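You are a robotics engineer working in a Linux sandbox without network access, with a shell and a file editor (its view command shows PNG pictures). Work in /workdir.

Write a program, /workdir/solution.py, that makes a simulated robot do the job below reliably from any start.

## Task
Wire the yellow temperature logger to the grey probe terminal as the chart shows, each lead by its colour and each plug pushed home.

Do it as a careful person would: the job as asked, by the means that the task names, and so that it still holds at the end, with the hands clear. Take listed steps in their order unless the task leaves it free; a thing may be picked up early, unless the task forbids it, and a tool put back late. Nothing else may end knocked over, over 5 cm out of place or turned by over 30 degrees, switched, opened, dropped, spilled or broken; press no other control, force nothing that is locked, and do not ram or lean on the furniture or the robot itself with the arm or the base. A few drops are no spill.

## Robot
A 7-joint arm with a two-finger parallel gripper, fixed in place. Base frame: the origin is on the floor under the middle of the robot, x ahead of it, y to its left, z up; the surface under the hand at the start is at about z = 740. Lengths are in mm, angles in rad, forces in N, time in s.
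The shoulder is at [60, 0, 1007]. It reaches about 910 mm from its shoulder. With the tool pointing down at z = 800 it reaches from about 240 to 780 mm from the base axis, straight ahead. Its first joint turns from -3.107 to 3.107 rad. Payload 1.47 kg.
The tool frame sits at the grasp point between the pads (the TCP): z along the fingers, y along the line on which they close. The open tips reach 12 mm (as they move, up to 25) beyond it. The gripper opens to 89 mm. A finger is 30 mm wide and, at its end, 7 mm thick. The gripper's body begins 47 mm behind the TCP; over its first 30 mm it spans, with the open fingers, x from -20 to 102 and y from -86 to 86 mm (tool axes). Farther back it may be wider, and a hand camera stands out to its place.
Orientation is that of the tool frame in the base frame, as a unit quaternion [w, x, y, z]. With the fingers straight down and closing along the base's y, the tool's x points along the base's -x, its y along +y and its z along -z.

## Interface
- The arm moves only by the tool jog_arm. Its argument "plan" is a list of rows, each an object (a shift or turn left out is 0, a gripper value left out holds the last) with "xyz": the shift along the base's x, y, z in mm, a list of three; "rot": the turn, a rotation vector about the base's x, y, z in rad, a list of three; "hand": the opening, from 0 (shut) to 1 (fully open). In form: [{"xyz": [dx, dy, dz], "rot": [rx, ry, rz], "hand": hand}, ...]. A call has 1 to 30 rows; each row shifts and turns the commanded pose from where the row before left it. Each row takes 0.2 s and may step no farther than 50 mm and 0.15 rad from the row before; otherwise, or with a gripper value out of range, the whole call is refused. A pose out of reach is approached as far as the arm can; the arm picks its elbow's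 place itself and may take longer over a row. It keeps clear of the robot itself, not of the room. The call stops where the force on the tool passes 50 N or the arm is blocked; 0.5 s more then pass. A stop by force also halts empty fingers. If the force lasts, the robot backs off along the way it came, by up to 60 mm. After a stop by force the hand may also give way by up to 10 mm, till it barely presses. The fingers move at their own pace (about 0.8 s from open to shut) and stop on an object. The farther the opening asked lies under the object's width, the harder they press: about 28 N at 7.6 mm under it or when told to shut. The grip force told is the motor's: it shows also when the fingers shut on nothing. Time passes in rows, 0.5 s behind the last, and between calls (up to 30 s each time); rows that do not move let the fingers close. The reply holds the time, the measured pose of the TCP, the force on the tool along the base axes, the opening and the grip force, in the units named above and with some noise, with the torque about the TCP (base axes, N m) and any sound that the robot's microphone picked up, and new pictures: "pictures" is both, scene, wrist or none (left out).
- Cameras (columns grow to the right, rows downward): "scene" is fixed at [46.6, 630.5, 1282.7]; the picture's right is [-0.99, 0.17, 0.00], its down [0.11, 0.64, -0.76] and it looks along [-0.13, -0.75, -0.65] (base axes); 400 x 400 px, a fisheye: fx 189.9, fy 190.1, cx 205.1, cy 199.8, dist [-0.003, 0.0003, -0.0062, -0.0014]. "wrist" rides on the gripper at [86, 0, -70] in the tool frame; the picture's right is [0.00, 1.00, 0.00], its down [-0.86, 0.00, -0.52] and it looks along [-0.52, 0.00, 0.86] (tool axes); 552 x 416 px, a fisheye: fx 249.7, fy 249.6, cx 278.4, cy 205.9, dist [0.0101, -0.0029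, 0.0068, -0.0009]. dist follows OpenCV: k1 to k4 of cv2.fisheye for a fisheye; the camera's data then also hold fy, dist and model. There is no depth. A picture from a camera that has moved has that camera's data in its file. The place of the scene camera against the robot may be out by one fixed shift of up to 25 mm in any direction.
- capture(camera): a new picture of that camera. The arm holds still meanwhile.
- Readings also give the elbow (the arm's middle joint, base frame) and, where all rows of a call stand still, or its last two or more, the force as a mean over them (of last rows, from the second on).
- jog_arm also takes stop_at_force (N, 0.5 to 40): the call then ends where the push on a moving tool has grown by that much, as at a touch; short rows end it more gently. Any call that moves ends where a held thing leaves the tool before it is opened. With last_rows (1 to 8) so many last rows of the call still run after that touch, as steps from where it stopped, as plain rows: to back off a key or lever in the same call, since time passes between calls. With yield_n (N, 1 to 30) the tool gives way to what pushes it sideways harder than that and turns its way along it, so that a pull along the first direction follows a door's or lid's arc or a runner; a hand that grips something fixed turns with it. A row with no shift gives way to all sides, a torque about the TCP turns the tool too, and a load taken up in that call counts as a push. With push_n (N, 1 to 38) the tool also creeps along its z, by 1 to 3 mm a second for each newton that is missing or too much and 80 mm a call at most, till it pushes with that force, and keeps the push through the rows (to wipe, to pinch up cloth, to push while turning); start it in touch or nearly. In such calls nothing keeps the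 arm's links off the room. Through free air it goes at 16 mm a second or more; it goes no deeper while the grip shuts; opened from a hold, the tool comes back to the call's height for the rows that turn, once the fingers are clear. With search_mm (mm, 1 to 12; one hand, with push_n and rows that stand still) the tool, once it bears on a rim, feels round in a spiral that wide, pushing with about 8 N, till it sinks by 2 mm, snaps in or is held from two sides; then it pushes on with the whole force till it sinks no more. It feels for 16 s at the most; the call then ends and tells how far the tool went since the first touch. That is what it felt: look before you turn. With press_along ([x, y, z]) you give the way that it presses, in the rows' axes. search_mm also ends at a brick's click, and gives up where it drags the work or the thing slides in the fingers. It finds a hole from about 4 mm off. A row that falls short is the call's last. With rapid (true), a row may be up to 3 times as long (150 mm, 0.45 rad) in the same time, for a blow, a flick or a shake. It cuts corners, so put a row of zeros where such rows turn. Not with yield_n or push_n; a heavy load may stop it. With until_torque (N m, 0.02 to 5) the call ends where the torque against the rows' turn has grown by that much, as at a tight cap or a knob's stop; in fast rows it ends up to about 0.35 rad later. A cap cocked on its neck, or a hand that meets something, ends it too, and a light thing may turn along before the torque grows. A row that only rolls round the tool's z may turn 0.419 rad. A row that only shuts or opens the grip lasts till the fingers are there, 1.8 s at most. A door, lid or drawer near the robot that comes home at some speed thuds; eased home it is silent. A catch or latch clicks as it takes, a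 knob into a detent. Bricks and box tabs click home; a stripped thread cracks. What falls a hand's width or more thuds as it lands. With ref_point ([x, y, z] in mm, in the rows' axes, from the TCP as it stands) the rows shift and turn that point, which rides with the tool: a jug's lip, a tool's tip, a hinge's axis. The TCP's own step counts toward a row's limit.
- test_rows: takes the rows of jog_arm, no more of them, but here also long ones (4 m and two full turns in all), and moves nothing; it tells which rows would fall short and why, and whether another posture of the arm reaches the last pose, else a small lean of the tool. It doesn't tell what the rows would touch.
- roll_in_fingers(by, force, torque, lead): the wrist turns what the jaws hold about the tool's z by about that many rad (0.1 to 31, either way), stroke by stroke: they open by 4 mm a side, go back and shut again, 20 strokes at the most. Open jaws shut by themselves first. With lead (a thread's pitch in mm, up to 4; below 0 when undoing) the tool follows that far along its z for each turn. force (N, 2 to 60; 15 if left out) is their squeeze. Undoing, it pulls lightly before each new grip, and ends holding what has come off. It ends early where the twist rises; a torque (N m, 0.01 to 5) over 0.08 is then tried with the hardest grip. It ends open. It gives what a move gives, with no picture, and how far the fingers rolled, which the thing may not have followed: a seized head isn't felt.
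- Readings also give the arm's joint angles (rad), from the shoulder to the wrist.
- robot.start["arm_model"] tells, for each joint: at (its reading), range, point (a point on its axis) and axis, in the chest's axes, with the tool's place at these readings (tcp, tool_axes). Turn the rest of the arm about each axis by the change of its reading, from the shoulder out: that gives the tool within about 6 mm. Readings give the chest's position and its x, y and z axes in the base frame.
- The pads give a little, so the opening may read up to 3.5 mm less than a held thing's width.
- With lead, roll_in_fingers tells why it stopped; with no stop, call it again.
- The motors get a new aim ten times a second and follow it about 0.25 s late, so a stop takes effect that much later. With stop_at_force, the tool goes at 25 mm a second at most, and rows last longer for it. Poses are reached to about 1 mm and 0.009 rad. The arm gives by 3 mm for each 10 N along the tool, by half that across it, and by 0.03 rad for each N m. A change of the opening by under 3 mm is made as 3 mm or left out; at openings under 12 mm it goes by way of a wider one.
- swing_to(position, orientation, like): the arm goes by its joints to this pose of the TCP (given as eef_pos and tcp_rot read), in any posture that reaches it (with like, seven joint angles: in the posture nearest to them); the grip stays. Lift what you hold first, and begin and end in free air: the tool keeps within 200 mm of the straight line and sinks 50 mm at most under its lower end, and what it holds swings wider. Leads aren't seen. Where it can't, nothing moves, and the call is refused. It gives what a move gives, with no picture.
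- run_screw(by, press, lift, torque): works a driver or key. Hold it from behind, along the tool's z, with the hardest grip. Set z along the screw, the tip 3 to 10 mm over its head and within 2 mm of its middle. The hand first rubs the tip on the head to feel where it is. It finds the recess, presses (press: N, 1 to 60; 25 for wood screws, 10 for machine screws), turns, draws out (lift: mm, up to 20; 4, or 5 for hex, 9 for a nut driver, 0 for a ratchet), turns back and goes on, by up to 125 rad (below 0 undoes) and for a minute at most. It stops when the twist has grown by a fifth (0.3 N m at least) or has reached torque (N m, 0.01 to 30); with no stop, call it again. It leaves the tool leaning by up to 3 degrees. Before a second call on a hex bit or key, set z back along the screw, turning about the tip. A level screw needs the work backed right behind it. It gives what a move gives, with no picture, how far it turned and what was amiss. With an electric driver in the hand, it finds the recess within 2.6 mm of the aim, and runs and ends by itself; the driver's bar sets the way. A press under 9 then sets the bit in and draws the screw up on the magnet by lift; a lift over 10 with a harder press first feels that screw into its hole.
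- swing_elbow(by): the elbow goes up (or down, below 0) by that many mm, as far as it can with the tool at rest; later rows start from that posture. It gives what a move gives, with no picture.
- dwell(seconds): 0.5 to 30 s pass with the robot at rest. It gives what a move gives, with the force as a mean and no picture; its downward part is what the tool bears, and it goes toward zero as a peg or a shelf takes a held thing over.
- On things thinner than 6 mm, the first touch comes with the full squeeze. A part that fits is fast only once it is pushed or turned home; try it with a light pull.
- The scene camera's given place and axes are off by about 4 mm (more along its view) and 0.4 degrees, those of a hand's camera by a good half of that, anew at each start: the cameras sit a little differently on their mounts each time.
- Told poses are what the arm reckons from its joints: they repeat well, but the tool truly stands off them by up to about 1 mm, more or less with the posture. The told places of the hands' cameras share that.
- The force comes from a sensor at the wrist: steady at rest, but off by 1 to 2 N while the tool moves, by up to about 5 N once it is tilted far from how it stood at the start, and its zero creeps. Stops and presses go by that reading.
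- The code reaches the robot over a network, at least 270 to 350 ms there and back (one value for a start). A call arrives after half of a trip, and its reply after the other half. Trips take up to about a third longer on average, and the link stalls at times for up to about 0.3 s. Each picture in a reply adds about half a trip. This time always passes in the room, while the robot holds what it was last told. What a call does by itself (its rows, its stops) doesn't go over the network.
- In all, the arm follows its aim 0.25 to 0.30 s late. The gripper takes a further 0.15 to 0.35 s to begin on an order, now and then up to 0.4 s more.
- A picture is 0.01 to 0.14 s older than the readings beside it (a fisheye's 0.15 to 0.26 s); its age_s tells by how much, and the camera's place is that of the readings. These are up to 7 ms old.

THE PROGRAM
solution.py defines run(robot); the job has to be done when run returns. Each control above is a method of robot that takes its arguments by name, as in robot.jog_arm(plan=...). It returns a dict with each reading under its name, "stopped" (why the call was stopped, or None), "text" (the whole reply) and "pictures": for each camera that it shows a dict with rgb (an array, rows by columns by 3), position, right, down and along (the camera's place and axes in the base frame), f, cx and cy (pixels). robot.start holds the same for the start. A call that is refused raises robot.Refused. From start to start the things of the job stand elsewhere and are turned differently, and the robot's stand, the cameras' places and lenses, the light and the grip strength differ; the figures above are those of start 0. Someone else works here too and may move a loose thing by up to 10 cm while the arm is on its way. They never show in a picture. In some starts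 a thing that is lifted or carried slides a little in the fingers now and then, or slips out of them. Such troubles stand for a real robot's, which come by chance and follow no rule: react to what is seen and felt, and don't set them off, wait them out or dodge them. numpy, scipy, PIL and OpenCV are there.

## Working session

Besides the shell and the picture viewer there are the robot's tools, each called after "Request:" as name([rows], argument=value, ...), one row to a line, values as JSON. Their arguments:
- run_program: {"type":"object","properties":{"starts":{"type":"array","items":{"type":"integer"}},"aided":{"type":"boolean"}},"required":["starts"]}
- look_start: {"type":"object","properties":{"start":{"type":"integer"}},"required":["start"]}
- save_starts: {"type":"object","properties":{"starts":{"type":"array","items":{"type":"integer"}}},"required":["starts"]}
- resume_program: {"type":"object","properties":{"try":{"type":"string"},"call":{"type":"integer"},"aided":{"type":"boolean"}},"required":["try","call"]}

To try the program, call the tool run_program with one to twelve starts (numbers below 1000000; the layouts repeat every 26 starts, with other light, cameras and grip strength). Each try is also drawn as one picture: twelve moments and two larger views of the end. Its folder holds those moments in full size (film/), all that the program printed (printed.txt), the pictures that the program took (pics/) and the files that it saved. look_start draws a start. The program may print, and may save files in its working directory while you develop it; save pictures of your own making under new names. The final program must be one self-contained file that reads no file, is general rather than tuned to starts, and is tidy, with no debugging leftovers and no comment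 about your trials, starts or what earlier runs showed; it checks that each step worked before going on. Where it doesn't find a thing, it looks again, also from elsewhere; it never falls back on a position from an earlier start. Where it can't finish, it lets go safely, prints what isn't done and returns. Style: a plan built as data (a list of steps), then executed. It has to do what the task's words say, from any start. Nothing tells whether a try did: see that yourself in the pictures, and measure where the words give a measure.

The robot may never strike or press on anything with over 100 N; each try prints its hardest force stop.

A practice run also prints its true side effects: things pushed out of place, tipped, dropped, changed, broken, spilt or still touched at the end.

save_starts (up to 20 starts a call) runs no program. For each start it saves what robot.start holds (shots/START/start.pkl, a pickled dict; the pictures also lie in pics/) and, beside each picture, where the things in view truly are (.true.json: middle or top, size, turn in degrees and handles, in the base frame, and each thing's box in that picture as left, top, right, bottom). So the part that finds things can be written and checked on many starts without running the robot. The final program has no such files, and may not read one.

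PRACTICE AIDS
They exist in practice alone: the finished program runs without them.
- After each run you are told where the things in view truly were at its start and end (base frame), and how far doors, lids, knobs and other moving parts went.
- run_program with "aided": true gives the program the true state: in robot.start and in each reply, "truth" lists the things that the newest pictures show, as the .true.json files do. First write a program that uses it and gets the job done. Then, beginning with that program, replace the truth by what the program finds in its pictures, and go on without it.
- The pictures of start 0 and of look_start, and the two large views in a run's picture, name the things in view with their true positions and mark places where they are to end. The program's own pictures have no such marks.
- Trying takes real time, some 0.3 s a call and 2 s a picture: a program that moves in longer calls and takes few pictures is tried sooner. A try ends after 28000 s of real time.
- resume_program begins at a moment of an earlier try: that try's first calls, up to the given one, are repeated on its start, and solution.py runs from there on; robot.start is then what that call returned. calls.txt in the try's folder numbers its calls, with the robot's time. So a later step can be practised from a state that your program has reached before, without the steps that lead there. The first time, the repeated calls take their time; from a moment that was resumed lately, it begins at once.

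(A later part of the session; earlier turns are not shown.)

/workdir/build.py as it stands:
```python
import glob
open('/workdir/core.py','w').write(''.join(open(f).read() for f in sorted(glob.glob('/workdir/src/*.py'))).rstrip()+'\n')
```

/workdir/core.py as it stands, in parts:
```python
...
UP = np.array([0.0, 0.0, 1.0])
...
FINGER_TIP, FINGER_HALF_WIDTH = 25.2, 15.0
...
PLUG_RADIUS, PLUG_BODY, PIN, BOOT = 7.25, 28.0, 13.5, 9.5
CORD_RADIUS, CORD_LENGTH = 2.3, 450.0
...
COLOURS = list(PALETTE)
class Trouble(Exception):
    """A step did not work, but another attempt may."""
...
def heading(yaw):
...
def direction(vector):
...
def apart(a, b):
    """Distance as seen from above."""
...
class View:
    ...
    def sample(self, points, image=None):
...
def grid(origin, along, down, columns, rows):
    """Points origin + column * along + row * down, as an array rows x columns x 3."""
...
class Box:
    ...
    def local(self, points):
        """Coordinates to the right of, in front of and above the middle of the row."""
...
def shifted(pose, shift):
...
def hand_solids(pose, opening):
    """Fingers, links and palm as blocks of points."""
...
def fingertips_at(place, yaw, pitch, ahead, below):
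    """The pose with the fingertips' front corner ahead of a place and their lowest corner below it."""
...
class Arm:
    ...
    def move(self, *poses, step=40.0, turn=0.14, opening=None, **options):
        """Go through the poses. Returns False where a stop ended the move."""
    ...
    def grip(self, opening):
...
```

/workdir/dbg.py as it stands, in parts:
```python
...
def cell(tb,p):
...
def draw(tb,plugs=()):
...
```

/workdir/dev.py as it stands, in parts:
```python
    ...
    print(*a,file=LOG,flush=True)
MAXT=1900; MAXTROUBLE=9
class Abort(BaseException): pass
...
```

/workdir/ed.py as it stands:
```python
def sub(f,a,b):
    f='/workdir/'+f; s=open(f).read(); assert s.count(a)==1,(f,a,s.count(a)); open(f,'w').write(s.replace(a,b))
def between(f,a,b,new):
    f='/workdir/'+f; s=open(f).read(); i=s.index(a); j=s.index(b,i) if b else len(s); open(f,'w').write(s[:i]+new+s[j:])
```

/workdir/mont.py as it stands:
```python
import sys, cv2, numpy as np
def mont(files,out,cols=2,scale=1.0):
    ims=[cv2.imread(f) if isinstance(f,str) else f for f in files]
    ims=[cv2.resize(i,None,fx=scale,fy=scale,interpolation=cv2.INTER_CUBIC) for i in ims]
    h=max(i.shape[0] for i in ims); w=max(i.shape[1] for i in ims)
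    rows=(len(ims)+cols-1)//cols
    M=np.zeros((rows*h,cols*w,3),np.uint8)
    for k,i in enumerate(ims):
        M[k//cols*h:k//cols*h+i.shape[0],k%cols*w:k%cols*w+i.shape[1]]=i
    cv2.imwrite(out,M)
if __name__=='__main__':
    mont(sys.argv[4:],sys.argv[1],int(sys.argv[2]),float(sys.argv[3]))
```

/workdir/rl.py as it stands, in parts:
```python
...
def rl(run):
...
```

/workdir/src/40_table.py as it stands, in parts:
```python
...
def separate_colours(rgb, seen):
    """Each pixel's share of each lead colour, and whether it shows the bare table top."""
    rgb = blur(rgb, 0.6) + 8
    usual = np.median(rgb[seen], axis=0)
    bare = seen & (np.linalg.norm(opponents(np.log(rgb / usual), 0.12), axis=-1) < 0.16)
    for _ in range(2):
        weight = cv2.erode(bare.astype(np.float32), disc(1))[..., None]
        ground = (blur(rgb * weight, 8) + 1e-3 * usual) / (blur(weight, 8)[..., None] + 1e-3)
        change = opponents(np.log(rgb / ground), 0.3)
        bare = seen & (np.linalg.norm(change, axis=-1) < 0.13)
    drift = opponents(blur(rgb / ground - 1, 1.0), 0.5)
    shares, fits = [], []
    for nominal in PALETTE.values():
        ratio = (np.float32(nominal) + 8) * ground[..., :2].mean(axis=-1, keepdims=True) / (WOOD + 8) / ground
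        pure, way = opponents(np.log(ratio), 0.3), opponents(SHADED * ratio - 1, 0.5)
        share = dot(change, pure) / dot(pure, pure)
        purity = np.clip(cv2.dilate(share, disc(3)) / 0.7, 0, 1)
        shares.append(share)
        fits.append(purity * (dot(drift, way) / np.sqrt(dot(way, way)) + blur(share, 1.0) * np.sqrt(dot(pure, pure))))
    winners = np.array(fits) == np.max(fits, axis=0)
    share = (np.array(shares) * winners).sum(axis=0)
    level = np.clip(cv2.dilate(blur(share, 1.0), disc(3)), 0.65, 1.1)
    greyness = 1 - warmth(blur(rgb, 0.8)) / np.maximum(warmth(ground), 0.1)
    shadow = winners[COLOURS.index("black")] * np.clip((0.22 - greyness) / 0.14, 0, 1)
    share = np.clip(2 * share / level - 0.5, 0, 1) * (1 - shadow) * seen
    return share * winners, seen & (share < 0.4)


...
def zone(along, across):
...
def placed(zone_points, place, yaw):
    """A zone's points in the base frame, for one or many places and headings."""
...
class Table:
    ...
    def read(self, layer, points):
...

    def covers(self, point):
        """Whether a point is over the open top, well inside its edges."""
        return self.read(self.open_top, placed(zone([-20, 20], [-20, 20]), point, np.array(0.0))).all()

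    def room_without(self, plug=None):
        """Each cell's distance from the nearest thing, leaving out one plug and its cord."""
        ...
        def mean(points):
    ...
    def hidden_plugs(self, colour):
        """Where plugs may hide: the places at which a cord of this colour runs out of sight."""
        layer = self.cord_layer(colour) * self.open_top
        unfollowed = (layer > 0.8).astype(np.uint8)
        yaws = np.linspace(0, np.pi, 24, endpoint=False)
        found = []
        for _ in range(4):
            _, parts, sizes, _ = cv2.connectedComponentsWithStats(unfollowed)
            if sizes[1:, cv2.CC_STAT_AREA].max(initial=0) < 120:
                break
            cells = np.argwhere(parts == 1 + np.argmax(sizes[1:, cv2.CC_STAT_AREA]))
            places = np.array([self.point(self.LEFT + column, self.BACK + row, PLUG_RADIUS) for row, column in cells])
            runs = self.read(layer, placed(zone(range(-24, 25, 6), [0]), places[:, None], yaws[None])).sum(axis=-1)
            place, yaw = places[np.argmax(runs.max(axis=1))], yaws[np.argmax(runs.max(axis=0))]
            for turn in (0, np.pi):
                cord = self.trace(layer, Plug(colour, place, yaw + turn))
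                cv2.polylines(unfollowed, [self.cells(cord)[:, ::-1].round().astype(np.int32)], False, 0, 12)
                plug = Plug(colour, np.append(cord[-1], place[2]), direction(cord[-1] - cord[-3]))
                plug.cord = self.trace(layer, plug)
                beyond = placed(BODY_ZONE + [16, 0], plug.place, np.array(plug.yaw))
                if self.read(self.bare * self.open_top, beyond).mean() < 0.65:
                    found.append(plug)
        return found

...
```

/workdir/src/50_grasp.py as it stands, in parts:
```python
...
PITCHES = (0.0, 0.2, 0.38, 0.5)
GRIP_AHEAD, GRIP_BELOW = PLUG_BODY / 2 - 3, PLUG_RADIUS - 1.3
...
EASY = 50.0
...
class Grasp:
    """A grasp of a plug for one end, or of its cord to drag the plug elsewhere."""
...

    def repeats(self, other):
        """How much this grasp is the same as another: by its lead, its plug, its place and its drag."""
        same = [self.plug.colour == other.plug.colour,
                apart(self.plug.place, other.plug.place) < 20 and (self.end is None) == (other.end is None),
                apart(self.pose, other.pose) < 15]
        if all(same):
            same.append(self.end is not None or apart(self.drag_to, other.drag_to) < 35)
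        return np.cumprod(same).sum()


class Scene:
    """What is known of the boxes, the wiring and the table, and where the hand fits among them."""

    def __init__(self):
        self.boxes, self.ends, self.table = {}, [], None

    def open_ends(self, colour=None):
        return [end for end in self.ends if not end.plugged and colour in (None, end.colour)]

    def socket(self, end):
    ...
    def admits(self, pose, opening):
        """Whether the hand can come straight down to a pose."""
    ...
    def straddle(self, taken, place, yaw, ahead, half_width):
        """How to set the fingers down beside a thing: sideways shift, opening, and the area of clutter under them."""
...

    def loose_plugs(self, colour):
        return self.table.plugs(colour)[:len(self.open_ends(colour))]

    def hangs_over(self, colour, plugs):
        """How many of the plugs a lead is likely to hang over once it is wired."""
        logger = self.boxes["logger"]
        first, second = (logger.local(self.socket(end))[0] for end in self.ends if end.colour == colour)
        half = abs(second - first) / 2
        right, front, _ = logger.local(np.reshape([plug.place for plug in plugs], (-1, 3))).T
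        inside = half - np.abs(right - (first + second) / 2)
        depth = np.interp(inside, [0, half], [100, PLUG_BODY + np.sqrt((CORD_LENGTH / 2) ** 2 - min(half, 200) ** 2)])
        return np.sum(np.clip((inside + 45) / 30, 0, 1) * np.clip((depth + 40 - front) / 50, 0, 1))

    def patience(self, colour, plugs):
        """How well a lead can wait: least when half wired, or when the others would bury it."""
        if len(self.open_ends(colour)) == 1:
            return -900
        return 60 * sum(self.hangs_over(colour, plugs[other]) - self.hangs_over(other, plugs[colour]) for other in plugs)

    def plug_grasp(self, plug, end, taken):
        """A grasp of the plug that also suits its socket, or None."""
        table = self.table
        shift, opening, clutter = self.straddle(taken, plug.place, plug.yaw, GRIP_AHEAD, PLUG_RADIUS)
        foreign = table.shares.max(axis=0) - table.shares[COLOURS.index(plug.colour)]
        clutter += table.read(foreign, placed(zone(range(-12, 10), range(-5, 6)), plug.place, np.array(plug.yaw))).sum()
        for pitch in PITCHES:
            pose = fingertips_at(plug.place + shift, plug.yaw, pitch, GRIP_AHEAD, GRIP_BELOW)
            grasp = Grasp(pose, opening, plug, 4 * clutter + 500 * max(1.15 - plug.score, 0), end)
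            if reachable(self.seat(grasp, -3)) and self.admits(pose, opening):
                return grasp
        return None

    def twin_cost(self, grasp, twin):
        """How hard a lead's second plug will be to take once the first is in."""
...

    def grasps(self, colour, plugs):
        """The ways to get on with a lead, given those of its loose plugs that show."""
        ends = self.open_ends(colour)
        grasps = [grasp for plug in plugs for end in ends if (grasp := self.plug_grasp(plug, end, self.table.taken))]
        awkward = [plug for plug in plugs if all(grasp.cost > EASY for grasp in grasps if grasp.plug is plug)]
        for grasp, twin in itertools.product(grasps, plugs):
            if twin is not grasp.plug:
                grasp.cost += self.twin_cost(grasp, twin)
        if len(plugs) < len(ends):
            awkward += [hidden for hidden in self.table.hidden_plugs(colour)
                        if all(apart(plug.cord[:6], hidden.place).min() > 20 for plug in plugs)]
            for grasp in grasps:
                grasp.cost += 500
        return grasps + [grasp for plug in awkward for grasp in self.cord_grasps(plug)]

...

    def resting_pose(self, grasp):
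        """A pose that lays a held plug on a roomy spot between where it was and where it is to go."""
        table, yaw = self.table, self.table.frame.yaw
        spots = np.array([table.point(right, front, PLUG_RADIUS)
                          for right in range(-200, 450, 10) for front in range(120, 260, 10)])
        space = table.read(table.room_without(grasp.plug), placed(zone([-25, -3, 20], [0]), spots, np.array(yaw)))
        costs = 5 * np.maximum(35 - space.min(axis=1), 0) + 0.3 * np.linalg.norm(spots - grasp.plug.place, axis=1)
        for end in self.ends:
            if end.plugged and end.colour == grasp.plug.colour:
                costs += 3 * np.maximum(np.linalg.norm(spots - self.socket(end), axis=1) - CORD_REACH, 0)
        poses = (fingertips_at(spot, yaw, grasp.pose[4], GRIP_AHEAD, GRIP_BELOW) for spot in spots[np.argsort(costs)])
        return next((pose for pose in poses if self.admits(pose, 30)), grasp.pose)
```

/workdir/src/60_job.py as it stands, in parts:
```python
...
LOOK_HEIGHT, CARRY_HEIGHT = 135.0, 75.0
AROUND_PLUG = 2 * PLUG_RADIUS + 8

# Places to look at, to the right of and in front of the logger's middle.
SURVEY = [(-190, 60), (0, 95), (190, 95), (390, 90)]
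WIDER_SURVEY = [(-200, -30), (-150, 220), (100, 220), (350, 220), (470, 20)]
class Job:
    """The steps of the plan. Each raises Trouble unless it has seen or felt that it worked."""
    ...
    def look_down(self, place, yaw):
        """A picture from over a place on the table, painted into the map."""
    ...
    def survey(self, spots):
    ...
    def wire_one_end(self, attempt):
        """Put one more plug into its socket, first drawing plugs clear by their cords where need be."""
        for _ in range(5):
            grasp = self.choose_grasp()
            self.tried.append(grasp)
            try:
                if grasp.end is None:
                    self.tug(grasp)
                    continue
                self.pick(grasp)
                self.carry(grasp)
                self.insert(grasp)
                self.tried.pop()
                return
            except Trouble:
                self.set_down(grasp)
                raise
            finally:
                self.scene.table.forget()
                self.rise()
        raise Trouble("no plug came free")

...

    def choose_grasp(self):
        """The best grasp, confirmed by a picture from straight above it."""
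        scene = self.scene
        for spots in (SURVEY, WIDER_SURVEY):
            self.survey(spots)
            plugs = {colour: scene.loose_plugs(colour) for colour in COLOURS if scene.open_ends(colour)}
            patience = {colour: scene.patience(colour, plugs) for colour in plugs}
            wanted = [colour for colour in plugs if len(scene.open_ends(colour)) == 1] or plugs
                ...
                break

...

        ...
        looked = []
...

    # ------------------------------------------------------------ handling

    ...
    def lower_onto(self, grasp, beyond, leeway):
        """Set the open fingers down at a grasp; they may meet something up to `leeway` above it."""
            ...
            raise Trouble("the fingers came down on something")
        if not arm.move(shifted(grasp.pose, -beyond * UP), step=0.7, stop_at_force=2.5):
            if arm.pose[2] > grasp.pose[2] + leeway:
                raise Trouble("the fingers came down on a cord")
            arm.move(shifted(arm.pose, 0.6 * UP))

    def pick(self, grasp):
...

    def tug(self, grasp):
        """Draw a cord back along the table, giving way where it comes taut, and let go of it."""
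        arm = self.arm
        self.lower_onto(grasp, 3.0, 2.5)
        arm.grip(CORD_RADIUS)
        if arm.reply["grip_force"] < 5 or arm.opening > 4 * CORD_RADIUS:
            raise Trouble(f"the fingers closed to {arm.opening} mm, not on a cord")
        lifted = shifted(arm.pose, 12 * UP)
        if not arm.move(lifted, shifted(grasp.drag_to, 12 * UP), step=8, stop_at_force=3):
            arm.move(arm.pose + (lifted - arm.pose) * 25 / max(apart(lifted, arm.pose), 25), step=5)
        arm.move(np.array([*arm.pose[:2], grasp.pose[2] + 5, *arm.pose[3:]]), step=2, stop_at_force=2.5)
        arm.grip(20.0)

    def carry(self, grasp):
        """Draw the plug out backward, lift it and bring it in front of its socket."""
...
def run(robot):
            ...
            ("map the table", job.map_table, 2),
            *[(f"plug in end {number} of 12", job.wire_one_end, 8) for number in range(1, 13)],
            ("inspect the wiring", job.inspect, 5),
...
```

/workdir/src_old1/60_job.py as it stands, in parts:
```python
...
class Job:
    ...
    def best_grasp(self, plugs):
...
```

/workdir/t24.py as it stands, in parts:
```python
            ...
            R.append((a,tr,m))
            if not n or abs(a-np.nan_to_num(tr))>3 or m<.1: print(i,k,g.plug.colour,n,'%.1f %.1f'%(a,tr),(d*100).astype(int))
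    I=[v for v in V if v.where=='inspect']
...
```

View /workdir/v/a.png

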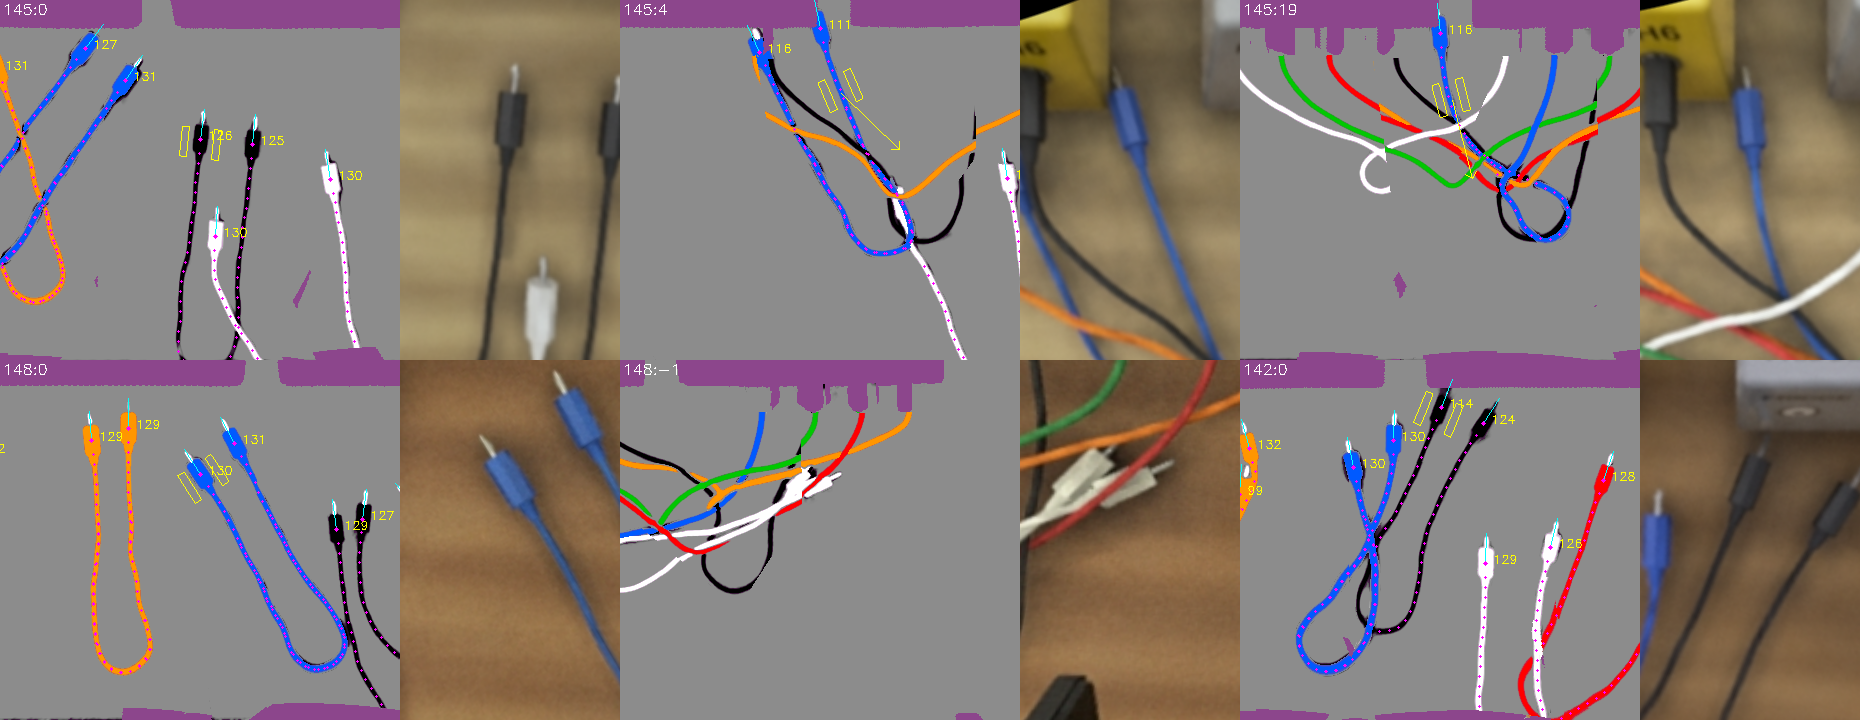

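```bash
cd /workdir && cat rl.py && cat > t30.py <<'EOF'
from rl import *
import glob,sys,re
def truthat(V,lo,hi,col,z):
    out=[]
    for v in V[lo:hi]:
        if v.where!='choose_grasp': continue
        for t in v.truth or []:
            if t['name']==col+' plug' and t['centre'][2]<z+25 and all(np.linalg.norm(np.array(t['centre'])-o)>8 for o in out): out.append(np.array(t['centre']))
    return out
for run in sys.argv[1:]:
  for d in sorted(glob.glob(f'runs/{run}*')):
    V,S=rl(d.split('/')[1])
    for k,s in enumerate(S[:-1]):
        g=s['grasp']; L=s['frame']
        if g.end: continue
        a=truthat(V,S[k-1]['npics'] if k else 0,s['npics'],g.plug.colour,s['z']); b=truthat(V,s['npics'],S[k+1]['npics'],g.plug.colour,s['z'])
        if len(a)!=2 or len(b)!=2: continue
        a.sort(key=lambda p:c.apart(p,g.plug.place)); d0=(g.drag_to-g.pose)[:3]
        if c.apart(b[0],a[0]+d0)+c.apart(b[1],a[1])*.5>c.apart(b[1],a[0]+d0)+c.apart(b[0],a[1])*.5: b.reverse()
        if c.apart(a[0],b[0])<15: continue
        f=lambda p:'%4.0f,%4.0f'%tuple(L.local(p)[:2]); e=lambda p:'%4.0f,%4.0f'%(p@L.right,-p@L.inward)
        print(d[-3:],k,g.plug.colour[:3],'drag',e(d0),'plug',f(a[0]),'moved',e(b[0]-a[0]),'twin',f(a[1]),'moved',e(b[1]-a[1]))
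EOF
python3 t30.py 020 022
```

```text
from tl import *
import core as c, dbg
np.set_printoptions(suppress=True,precision=1,linewidth=200)
def rl(run):
    d=pickle.load(open(glob.glob(f'runs/{run}*/log.pkl')[0],'rb')); S=[pickle.loads(s) for s in d['snaps'] or []]
    V=[]
    for p in d['pics']:
        v=c.View(p['pic'],S[-1]['mount'] if S else np.zeros(6)); v.__dict__.update({k:p[k] for k in('n','truth','pose','opening','where')}); V.append(v)
    return V,S
def bgr(v,t=None):
    im=np.ascontiguousarray(v.rgb[...,::-1].astype(np.uint8)); cv2.putText(im,f'#{v.n}' if t is None else t,(2,14),0,.5,(255,255,255)); return im
130 5 ora drag   73, 119 plug  132,  42 moved   82, 110 twin   81,  56 moved    4,  10
130 6 whi drag   16,  68 plug  246, 136 moved   21,  59 twin  357, 148 moved   -4,  13
130 12 red drag   -1,  70 plug  376, 152 moved   -0,  66 twin  456, 171 moved   -8,  14
130 17 red drag   -5,  70 plug  448, 186 moved   -4,  67 twin  376, 219 moved    4,   1
130 18 red drag  -64,  29 plug  379, 219 moved  -66,  31 twin  444, 252 moved    2,   2
130 19 ora drag   74,  67 plug  213, 144 moved   51,  56 twin  102,  83 moved   13,  34
132 5 whi drag  -18, 139 plug  252,  49 moved   10, 128 twin  300,  57 moved   -2,  71
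132 11 red drag    9, 100 plug  473,  10 moved  -32,  79 twin  477, -13 moved  -38,  74
132 12 red drag   23,  66 plug  441,  89 moved   42,  25 twin  440,  60 moved   -4,  11
133 2 gre drag   14,  69 plug  -91, 100 moved   21,  59 twin -112, 116 moved    1,   6
133 17 whi drag  -22,  66 plug  360, 104 moved  -61,  44 twin  346,  93 moved  -44,  24
133 18 whi drag -134, -42 plug  302, 118 moved  -59,  54 twin  299, 148 moved  -42,  35
135 2 ora drag  -18,  36 plug  -31,  76 moved    9,  37 twin -150,  30 moved    4,   9
135 3 bla drag  -25,  31 plug  229,  67 moved  -23,  27 twin  188,  36 moved    0,   0
135 16 blu drag   43,  90 plug   37, 118 moved   45,  90 twin  217, 179 moved    0,   0
136 7 whi drag  -26, 137 plug  350,  24 moved   -7, 139 twin  297,  24 moved   -5,  72
139 4 whi drag   22,  66 plug  340,  81 moved   14,  49 twin  314,  96 moved   -1,   8
140 9 bla drag    6,  40 plug  242, 120 moved   10,  32 twin  192, 130 moved    5,  12
140 15 blu drag  -58,  81 plug  170, 147 moved  -21,  86 twin  123, 142 moved   -0,   1
141 7 blu drag   -5,  70 plug   67,  92 moved    8,  59 twin   25, 103 moved    2,   6
141 13 blu drag   11,  69 plug   51, 191 moved   28,  64 twin   42, 177 moved   -0,   1
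142 4 ora drag  -59,  54 plug  -13, 109 moved  -37,  45 twin   -7,  66 moved  -25,  67
142 8 whi drag   16,  78 plug  198, 152 moved   -6,  67 twin  220, 134 moved   -1,   3
142 9 blu drag   57, 128 plug  124,  95 moved   14,  41 twin   59, 115 moved    9,  22
142 10 blu drag  -15, 109 plug   68, 137 moved   29,  72 twin  138, 136 moved  -14,  44
142 15 whi drag   36,  72 plug  218, 138 moved   35,  71 twin  191, 217 moved   -2,  -2
142 20 ora drag  -91,  61 plug  -31, 127 moved  -10,  26 twin  -40, 154 moved   10, -26
142 21 blu drag -107,  26 plug  106, 204 moved  -49,  26 twin  125, 179 moved  -61,  70
142 22 ora drag -116,  79 plug  -31, 127 moved  -10,  26 twin  -40, 154 moved   10, -26
144 11 whi drag   73,  33 plug  251, 197 moved   59,  34 twin  329,  79 moved    4,   9
144 14 ora drag   -4, 110 plug    8,  92 moved    0, 106 twin  -47,  90 moved   -2,  19
145 7 blu drag   20, 139 plug   76,  31 moved   35, 163 twin  135,   6 moved   -1,   9
145 11 blu drag   38,  32 plug  111, 195 moved   26,  34 twin  132,  15 moved    0,   0
145 14 blu drag   99,  49 plug   60, 179 moved   88,  45 twin  133,  11 moved    0,   0
145 15 gre drag   31, 136 plug -201, -63 moved   44, 132 twin -153, -51 moved   26,  92
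146 2 blu drag  -17,  78 plug   96, 120 moved   -6,  74 twin   76,  84 moved  -12,  39
146 12 ora drag  -25, 138 plug  -46,  39 moved  -17,  11 twin  -63,  50 moved   17, -11
146 13 ora drag   -9, 140 plug  -46,  39 moved  -18,  11 twin  -63,  50 moved   17, -10
147 12 gre drag   10, 140 plug -145, -38 moved  -25, 126 twin -218, -52 moved   -8,  73
149 9 red drag   28, 106 plug  443, -14 moved   -9, 107 twin  498, -53 moved    4,  87
149 12 whi drag   56, -57 plug  293, 191 moved   62, -54 twin  308, 154 moved   42, -63
149 13 whi drag   65, 124 plug  350,  90 moved    8,  48 twin  355, 137 moved   -4, -47
149 14 whi drag  -18,  47 plug  350,  90 moved    8,  48 twin  358, 138 moved   -8, -48
149 15 whi drag  -16,  47 plug  350,  90 moved   10,  48 twin  358, 138 moved   -8, -48
149 18 whi drag  -19,  46 plug  350,  90 moved  -20,  46 twin  360, 139 moved   -3,   1
150 8 blu drag  -62, 125 plug  134,  89 moved  -25,   6 twin  105,  99 moved   29, -11
150 9 blu drag  -47,  99 plug  134,  88 moved  -24,   7 twin  109,  96 moved   24,  -8
150 11 blu drag  -28, 106 plug  119,  66 moved  -13,  31 twin  104,  97 moved   15, -32
151 8 ora drag  -59,  54 plug  -36,  92 moved  -56,  53 twin  -88,  63 moved  -18,  25
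151 11 whi drag  -30,  74 plug  369,  83 moved  -23,  71 twin  299,  25 moved   -0,   5
151 12 gre drag   33, 105 plug -198, -80 moved  -20,  78 twin -183,-116 moved  -27,  79
151 13 gre drag   45, 133 plug -210, -38 moved   20, 162 twin -218,  -2 moved   22,  94
152 2 blu drag   72,  83 plug   83,  64 moved   83,  56 twin   45,  65 moved   18,  22
152 11 ora drag  -30,  74 plug  -60, 117 moved  -30,  60 twin  -50,  69 moved  -37,  66
153 7 whi drag  -21, 108 plug  305,  59 moved  -24, 107 twin  365, 167 moved  -15,  11
153 10 ora drag   -9, 110 plug  -48,  62 moved    8,  89 twin -123,  26 moved    1,  19
153 11 gre drag    3, 140 plug -188, -36 moved    1, 129 twin -164, -30 moved   -6,  84
153 14 gre drag  -28,  75 plug -187,  93 moved  -34,  64 twin -170,  54 moved   -6,  33
```

```bash
cd /workdir && cp -r src src_old3 && cat > e1.py <<'EOF'
from ed import *
f='src/50_grasp.py'
between(f,'    def repeats(self','class Scene','''    def repeats(self, other):
        """How much this grasp is the same as another: by its plug, its place and its drag."""
        same = [apart(self.plug.place, other.plug.place) < 20 and (self.end is None) == (other.end is None),
                apart(self.pose, other.pose) < 15]
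        if all(same):
            same.append(self.end is not None or apart(self.drag_to, other.drag_to) < 35)
        return np.cumprod(same).sum()


''')
sub(f,'''        self.boxes, self.ends, self.table = {}, [], None
''','''        self.boxes, self.ends, self.table, self.loose = {}, [], None, {}
''')
between(f,'    def loose_plugs(self','    def plug_grasp(','''    def loose_plugs(self, colour):
        return self.table.plugs(colour)[:len(self.open_ends(colour))]

    def intrusion(self, colour, places):
        """How far places lie inside the patch that a lead will hang over once it is wired."""
        logger = self.boxes["logger"]
        first, second = (logger.local(self.socket(end))[0] for end in self.ends if end.colour == colour)
        half = abs(second - first) / 2
        right, front, _ = logger.local(places).T
        inside = half - np.abs(right - (first + second) / 2)
        depth = np.interp(inside, [0, half], [100, PLUG_BODY + np.sqrt((CORD_LENGTH / 2) ** 2 - min(half, 200) ** 2)])
        return np.minimum(inside + 35, depth + 20 - front)

    def hindrance(self, colour, other):
        """How much another lead is in this one's way: under where it is to hang, or on top of its cord."""
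        buried = sum(np.clip(self.intrusion(colour, plug.place) / 40 + 0.4, 0, 1) for plug in self.loose[other])
        return buried + 3 * any(self.table.lies_under(plug, other) for plug in self.loose[colour])

    def patience(self, colour):
        """How well a lead can wait: least when half wired, or when it is in the others' way."""
        if len(self.open_ends(colour)) == 1:
            return -1500
        return 60 * sum(self.hindrance(colour, other) - self.hindrance(other, colour) for other in self.loose)

''')
between(f,'    def grasps(self, colour','    def resting_pose(','''    def grasps(self, colour):
        """The ways to get on with a lead: plug in an end, draw an awkward plug free, or clear others from its way."""
        ends, plugs = self.open_ends(colour), self.loose[colour]
        grasps = [grasp for plug in plugs for end in ends if (grasp := self.plug_grasp(plug, end, self.table.taken))]
        awkward = [plug for plug in plugs if all(grasp.cost > EASY for grasp in grasps if grasp.plug is plug)]
        if len(plugs) < len(ends):
            awkward += [hidden for hidden in self.table.hidden_plugs(colour)
                        if all(apart(plug.cord[:6], hidden.place).min() > 20 for plug in plugs)]
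        in_the_way = [plug for plug in itertools.chain(*self.loose.values())
                      if plug.colour != colour and self.intrusion(colour, plug.place) > 0]
        for grasp in grasps:
            grasp.cost += 500 * (len(ends) - len(plugs)) + 350 * len(in_the_way)
            grasp.cost += sum(self.twin_cost(grasp, twin) for twin in plugs if twin is not grasp.plug)
        return grasps + [grasp for plug in awkward + in_the_way for grasp in self.drags(plug, colour)]

    def landing_costs(self, plug, places, yaws, room, colour):
        """How badly each of these places suits a plug while the lead of a colour is wired."""
        table, outward = self.table, -self.table.frame.inward
        space = table.read(room, placed(zone([-16, -3, 10, 25], [0]), places, yaws)).min(axis=-1)
        costs = 5 * np.maximum(30 - space, 0) + 3 * np.maximum(table.frame.local(places)[:, 1] - 235, 0)
        costs += 300 * ~table.covers(places + 50 * outward)
        for twin in self.loose[plug.colour]:
            costs += 150 * ~table.covers(twin.place + 0.5 * (places - plug.place) + 35 * outward)
        if colour != plug.colour:
            intrusions = {other: np.maximum(self.intrusion(other, places) + 15, 0)
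                          for other in self.loose if other != plug.colour}
            costs += 4 * intrusions[colour] + np.max([*intrusions.values()], axis=0)
        return costs

    def drags(self, plug, colour):
        """Ways to draw a plug back for the sake of a lead, by its body or its cord: the best few for each grip."""
        table = self.table
        room, own = table.room_without(plug), table.shares[COLOURS.index(plug.colour)]
        anchors = [self.socket(end) for end in self.ends if end.plugged and end.colour == plug.colour]
        turns, lengths = zone(np.linspace(-1.2, 1.2, 9), range(50, 211, 20)).T
        grasps = []
        for i in [0] * (plug.score > 1) + [*range(6, min(len(plug.cord) - 3, 30), 2)]:
            place = np.append(plug.cord[i], table.z)
            yaw = direction(plug.cord[i - 3] - plug.cord[i + 3]) if i else plug.yaw
            shift, opening, clutter = self.straddle(table.taken, place, yaw, FINGER_HALF_WIDTH, 5.0 if i else PLUG_RADIUS)
            poses = [fingertips_at(place + shift, yaw, pitch, FINGER_HALF_WIDTH, 0.0) for pitch in PITCHES[:3]]
            pose = next((pose for pose in poses if self.admits(pose, opening)), None)
            if pose is None or table.read(own, plug.cord[max(i - 2, 0):i + 3]).mean() < 0.5:
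                continue
            leash = 5 * i + PLUG_BODY / 2
            moves = -lengths[:, None] * np.array([heading(yaw + turn) for turn in turns])
            places, yaws = trail(plug.place, place, moves, leash)
            costs = (60 + 3 * clutter + leash + 100 * pose[4] + 300 * max(0.5 - plug.score, 0) + 0.15 * lengths
                     + 70 * turns ** 2 + self.landing_costs(plug, places, yaws, room, colour))
            drags = ((Grasp(pose, opening, plug, costs[k], drag_to=pose + [*moves[k], turns[k] / 2, 0, 0]),
                      fingertips_at(places[k], yaws[k], 0.2, GRIP_AHEAD + 15, GRIP_BELOW)) for k in np.argsort(costs))
            grasps += itertools.islice(
                (grasp for grasp, next_grip in drags
                 if all(apart(grasp.drag_to, anchor) < CORD_LENGTH - 40 - leash for anchor in anchors)
                 and table.covers(grasp.drag_to) and self.admits(grasp.drag_to, 25) and self.admits(next_grip, 40)), 3)
        return grasps

''')
sub(f,'''class Scene:
''','''def trail(start, hand, moves, leash):
    """Where a plug on a leash ends, and where it points, for each straight move of the hand."""
    places = np.tile(start, (len(moves), 1))
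    for part in np.linspace(0, 1, 10):
        offsets = (places - hand - part * moves) * [1, 1, 0]
        places -= offsets * np.maximum(1 - leash / np.linalg.norm(offsets, axis=1, keepdims=True), 0)
    return places, direction(offsets.T)


class Scene:
''')
f='src/40_table.py'
sub(f,'''    def covers(self, point):
        """Whether a point is over the open top, well inside its edges."""
        return self.read(self.open_top, placed(zone([-20, 20], [-20, 20]), point, np.array(0.0))).all()
''','''    def covers(self, points):
        """Whether points are over the open top, well inside its edges."""
        return self.read(self.open_top, placed(zone([-20, 20], [-20, 20]), points, np.array(0.0))).all(axis=-1)

    def lies_under(self, plug, colour):
        """Whether a lead of this colour runs over the plug's cord."""
        line = np.linspace(plug.cord[:-1], plug.cord[1:], 4, endpoint=False)
        return np.sum(self.read(self.shares[COLOURS.index(colour)], line) > 0.7) >= 3
''')
sub(f,'''                if self.read(self.bare * self.open_top, beyond).mean() < 0.65:
                    found.append(plug)
''','''                plug.score = 0.8 * (1 - self.read(self.bare * self.open_top, beyond).mean())
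                found.append(plug)
''')
f='src/60_job.py'
between(f,'    def choose_grasp(self','    # ------------------------------------------------------------ handling','''    def best_grasp(self):
        scene = self.scene
        best, lowest = None, np.inf
        for patience, colour in sorted((scene.patience(colour), colour) for colour in scene.loose):
            for grasp in scene.grasps(colour) if patience < lowest else ():
                price = patience + grasp.cost + 60 * sum(map(grasp.repeats, self.tried))
                if price < lowest:
                    best, lowest = grasp, price
        if best is None:
            raise Trouble("no loose plug is in reach")
        return best

    def choose_grasp(self):
        """The best grasp, confirmed by a picture from straight above it."""
        scene = self.scene
        for spots in (SURVEY, WIDER_SURVEY):
            self.survey(spots)
            scene.loose = {colour: scene.loose_plugs(colour) for colour in COLOURS if scene.open_ends(colour)}
            wanted = [colour for colour in scene.loose if len(scene.open_ends(colour)) == 1] or scene.loose
            if all(len(scene.loose[colour]) == len(scene.open_ends(colour)) for colour in wanted):
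                break
        looked = []
        for _ in range(12):
            grasp = self.best_grasp()
            colour = grasp.plug.colour
            if any(apart(grasp.pose, seen.pose) < 30 and seen.plug.colour == colour for seen in looked):
                return grasp
            looked.append(grasp)
            self.look_down(grasp.pose[:3] + 4 * heading(grasp.pose[3]), grasp.pose[3])
            scene.loose[colour] = scene.loose_plugs(colour)
        raise Trouble("no plug stands up to a closer look")

''')
sub(f,'''first drawing plugs clear by their cords where need be."""
        for _ in range(5):''','''first drawing plugs clear where need be."""
        for _ in range(12):''')
sub(f,'''        if not arm.move(shifted(grasp.pose, -beyond * UP), step=0.7, stop_at_force=2.5):
            if arm.pose[2] > grasp.pose[2] + leeway:
                raise Trouble("the fingers came down on a cord")
            arm.move(shifted(arm.pose, 0.6 * UP))
''','''        for _ in range(2):
            if arm.move(shifted(grasp.pose, -beyond * UP), step=0.7, stop_at_force=2.5):
                return
            if arm.pose[2] < grasp.pose[2] + leeway:
                arm.move(shifted(arm.pose, 0.6 * UP))
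                return
        raise Trouble("the fingers came down on a cord")
''')
between(f,'    def tug(self','    def carry(','''    def tug(self, grasp):
        """Draw a lead back along the table, giving way where it comes taut, and let go of it."""
        arm = self.arm
        self.lower_onto(grasp, 3.0, 2.5)
        arm.grip(PINCH)
        if not PINCH + 0.3 < arm.opening < 2 * PLUG_RADIUS + 2:
            raise Trouble(f"the fingers closed to {arm.opening} mm, not on a lead")
        lifted = shifted(arm.pose, 15 * UP)
        if not arm.move(lifted, shifted(grasp.drag_to, 15 * UP), step=8, stop_at_force=3):
            arm.move(arm.pose + (lifted - arm.pose) * 25 / max(apart(lifted, arm.pose), 25), step=5)
        arm.move(np.array([*arm.pose[:2], grasp.pose[2] + 3, *arm.pose[3:]]), step=2, stop_at_force=2.5)
        arm.grip(max(20.0, arm.opening + 8))

''')
sub(f,'''AROUND_PLUG = 2 * PLUG_RADIUS + 8
''','''AROUND_PLUG, PINCH = 2 * PLUG_RADIUS + 8, 1.4
''')
EOF
python3 e1.py && python3 build.py && cat > t31.py <<'EOF'
from t21 import *
import time
ims=[]
for run in sys.argv[1:]:
    V,S=rl(run); s=S[0]; vs=[v for v in V[:s['npics']] if v.where=='choose_grasp']
    sc=scene(s,vs); t=time.time(); sc.loose={k:sc.loose_plugs(k) for k in c.COLOURS}; t1=time.time()
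    j=c.Job.__new__(c.Job); j.scene=sc; j.tried=[]; g=j.best_grasp(); t2=time.time()
    under=[f'{a[:3]}<{b[:3]}' for a in sc.loose for b in sc.loose if a!=b and any(sc.table.lies_under(p,b) for p in sc.loose[a])]
    print(run[-3:],'%.1f %.1f'%(t1-t,t2-t1),{k[:3]:int(sc.patience(k)) for k in sc.loose},under,g.plug.colour,round(g.cost),g.end and 'wire')
    im=dbg.draw(sc.table,sum(sc.loose.values(),[]))
    for q in c.hand_solids(g.pose,g.opening)[:2]: cv2.polylines(im,[cv2.convexHull(np.array([dbg.cell(sc.table,p) for p in q],np.int32))],True,(0,255,255),1)
    if g.drag_to is not None: cv2.arrowedLine(im,dbg.cell(sc.table,g.pose[:3]),dbg.cell(sc.table,g.drag_to[:3]),(0,255,255),1)
    im=im[120:520,200:980].copy(); cv2.putText(im,run[-3:]+' '+' '.join(under),(2,14),0,.5,(255,255,255)); ims.append(cv2.resize(im,None,fx=.8,fy=.8,interpolation=cv2.INTER_AREA))
mont(ims,'v/a.png',3)
EOF
python3 t31.py 022_start{142..153}
```

```text
142 0.5 0.7 {'blu': -360, 'whi': 207, 'gre': 372, 'red': 232, 'ora': -34, 'bla': -418} [] white 82 None
143 0.5 0.7 {'blu': -182, 'whi': -75, 'gre': 94, 'red': 292, 'ora': 134, 'bla': -262} ['blu<bla', 'ora<gre'] white 118 None
144 0.5 0.2 {'blu': -244, 'whi': 182, 'gre': 331, 'red': 356, 'ora': -90, 'bla': -535} ['gre<ora', 'ora<gre'] black 124 None
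145 0.4 0.4 {'blu': -383, 'whi': 43, 'gre': 320, 'red': 271, 'ora': -92, 'bla': -160} ['blu<ora', 'ora<blu', 'bla<whi'] black 97 None
146 0.5 0.3 {'blu': -98, 'whi': -87, 'gre': 385, 'red': 354, 'ora': 72, 'bla': -626} ['blu<bla'] white 97 None
147 0.6 0.0 {'blu': -185, 'whi': 103, 'gre': 279, 'red': 239, 'ora': 51, 'bla': -489} ['blu<bla', 'bla<blu'] black 0 wire
148 0.4 0.4 {'blu': -463, 'whi': -92, 'gre': 333, 'red': 699, 'ora': -106, 'bla': -370} ['red<whi', 'red<bla'] orange 132 None
149 0.4 0.0 {'blu': 155, 'whi': 28, 'gre': 231, 'red': 181, 'ora': -250, 'bla': -345} ['bla<whi'] black 0 wire
150 0.4 0.5 {'blu': -528, 'whi': 200, 'gre': 352, 'red': 368, 'ora': -273, 'bla': -120} ['bla<blu', 'bla<ora'] blue 107 None
151 0.4 0.6 {'blu': -346, 'whi': -112, 'gre': 373, 'red': 295, 'ora': 137, 'bla': -348} [] orange 84 None
152 0.5 0.1 {'blu': -266, 'whi': 87, 'gre': 310, 'red': 300, 'ora': 186, 'bla': -618} ['whi<bla'] blue 164 None
153 0.5 0.7 {'blu': -395, 'whi': 194, 'gre': 333, 'red': 259, 'ora': 122, 'bla': -515} ['whi<bla'] blue 136 None
```

View /workdir/v/a.png

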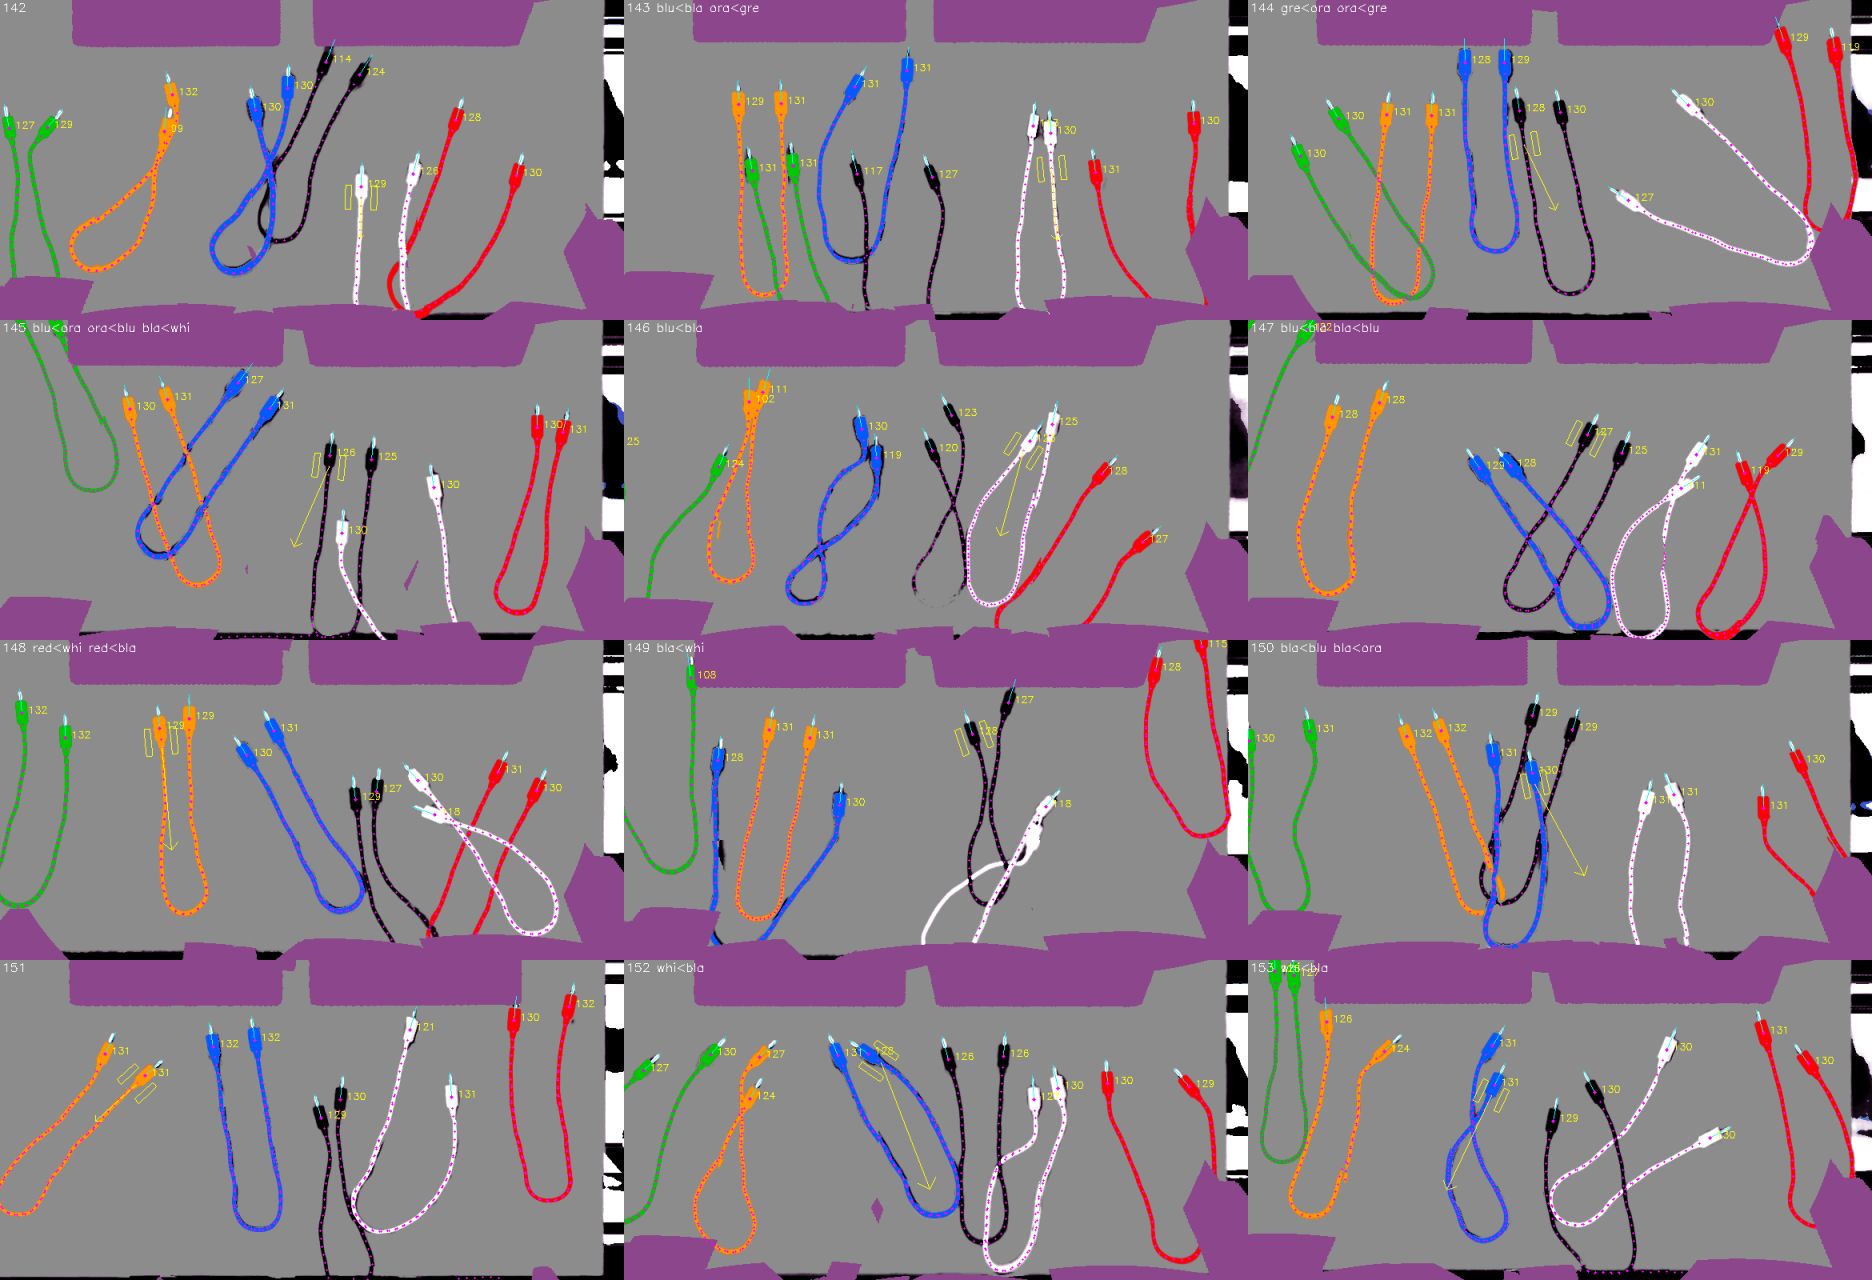

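```bash
cd /workdir && cat > t32.py <<'EOF'
from t21 import *
import itertools
ims=[]; R=[]
for run in sys.argv[1:]:
    V,S=rl(run); s=S[0]; vs=[v for v in V[:s['npics']] if v.where=='choose_grasp']
    sc=scene(s,vs); sc.loose={k:sc.loose_plugs(k) for k in c.COLOURS}; L=s['frame']; d=dbg.draw(sc.table)
    for a,b in itertools.combinations(sc.loose,2):
        if not sc.loose[a] or not sc.loose[b]: continue
        A=np.vstack([p.cord for p in sc.loose[a]]); B=np.vstack([p.cord for p in sc.loose[b]]); D=c.cdist(A,B); pts=[]
        for i in np.argsort(D.min(1)):
            if D[i].min()<3 and all(np.linalg.norm(A[i]-p)>25 for p in pts) and sc.table.covers(A[i]): pts.append(A[i])
        for p in pts:
            at=np.append(p,s['z']+6.25); v=min(vs,key=lambda v:c.apart(v.position,at))
            g=c.grid(at,L.right,-L.inward,np.arange(-16,16,.33),np.arange(-16,16,.33))
            raw=np.ascontiguousarray(v.sample(g)[...,::-1].astype(np.uint8)); m=np.stack([sc.table.read(d[...,i],g) for i in range(3)],-1)
            cv2.putText(raw,run[-3:],(2,12),0,.4,(255,255,255)); ims.append(np.hstack([raw,m]))
print(len(ims)); mont(ims,'v/a.png',9)
EOF
python3 t32.py 022_start{142..153}
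```

```text
25
```

View /workdir/v/a.png

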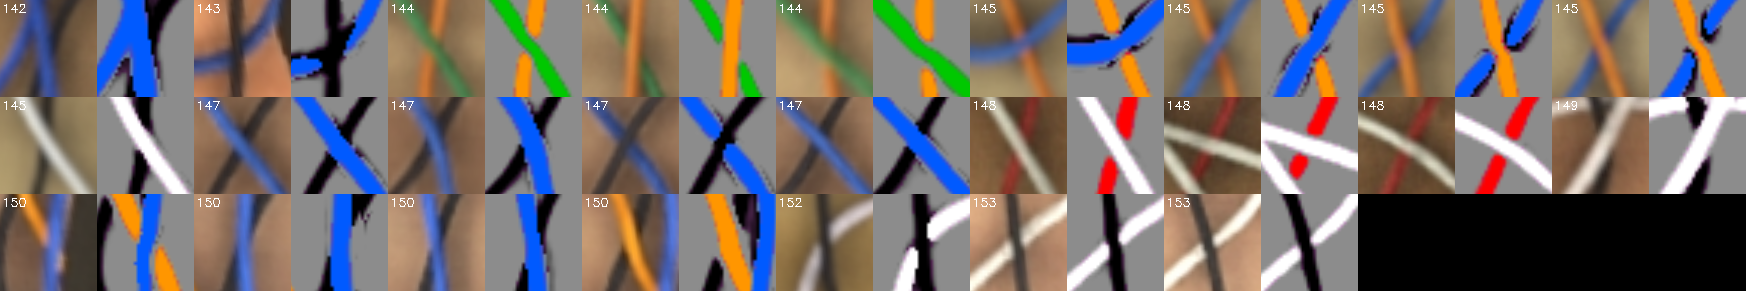

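```bash
cd /workdir && sed -i 's/^MAXT=1900/MAXT=2400/' dev.py && python3 - <<'EOF'
from ed import *
sub('src/60_job.py','job.wire_one_end, 8)','job.wire_one_end, 12)')
EOF
python3 build.py; cat solution.py
```

```text
import sys; sys.path.insert(0,'/workdir')
from dev import run
```

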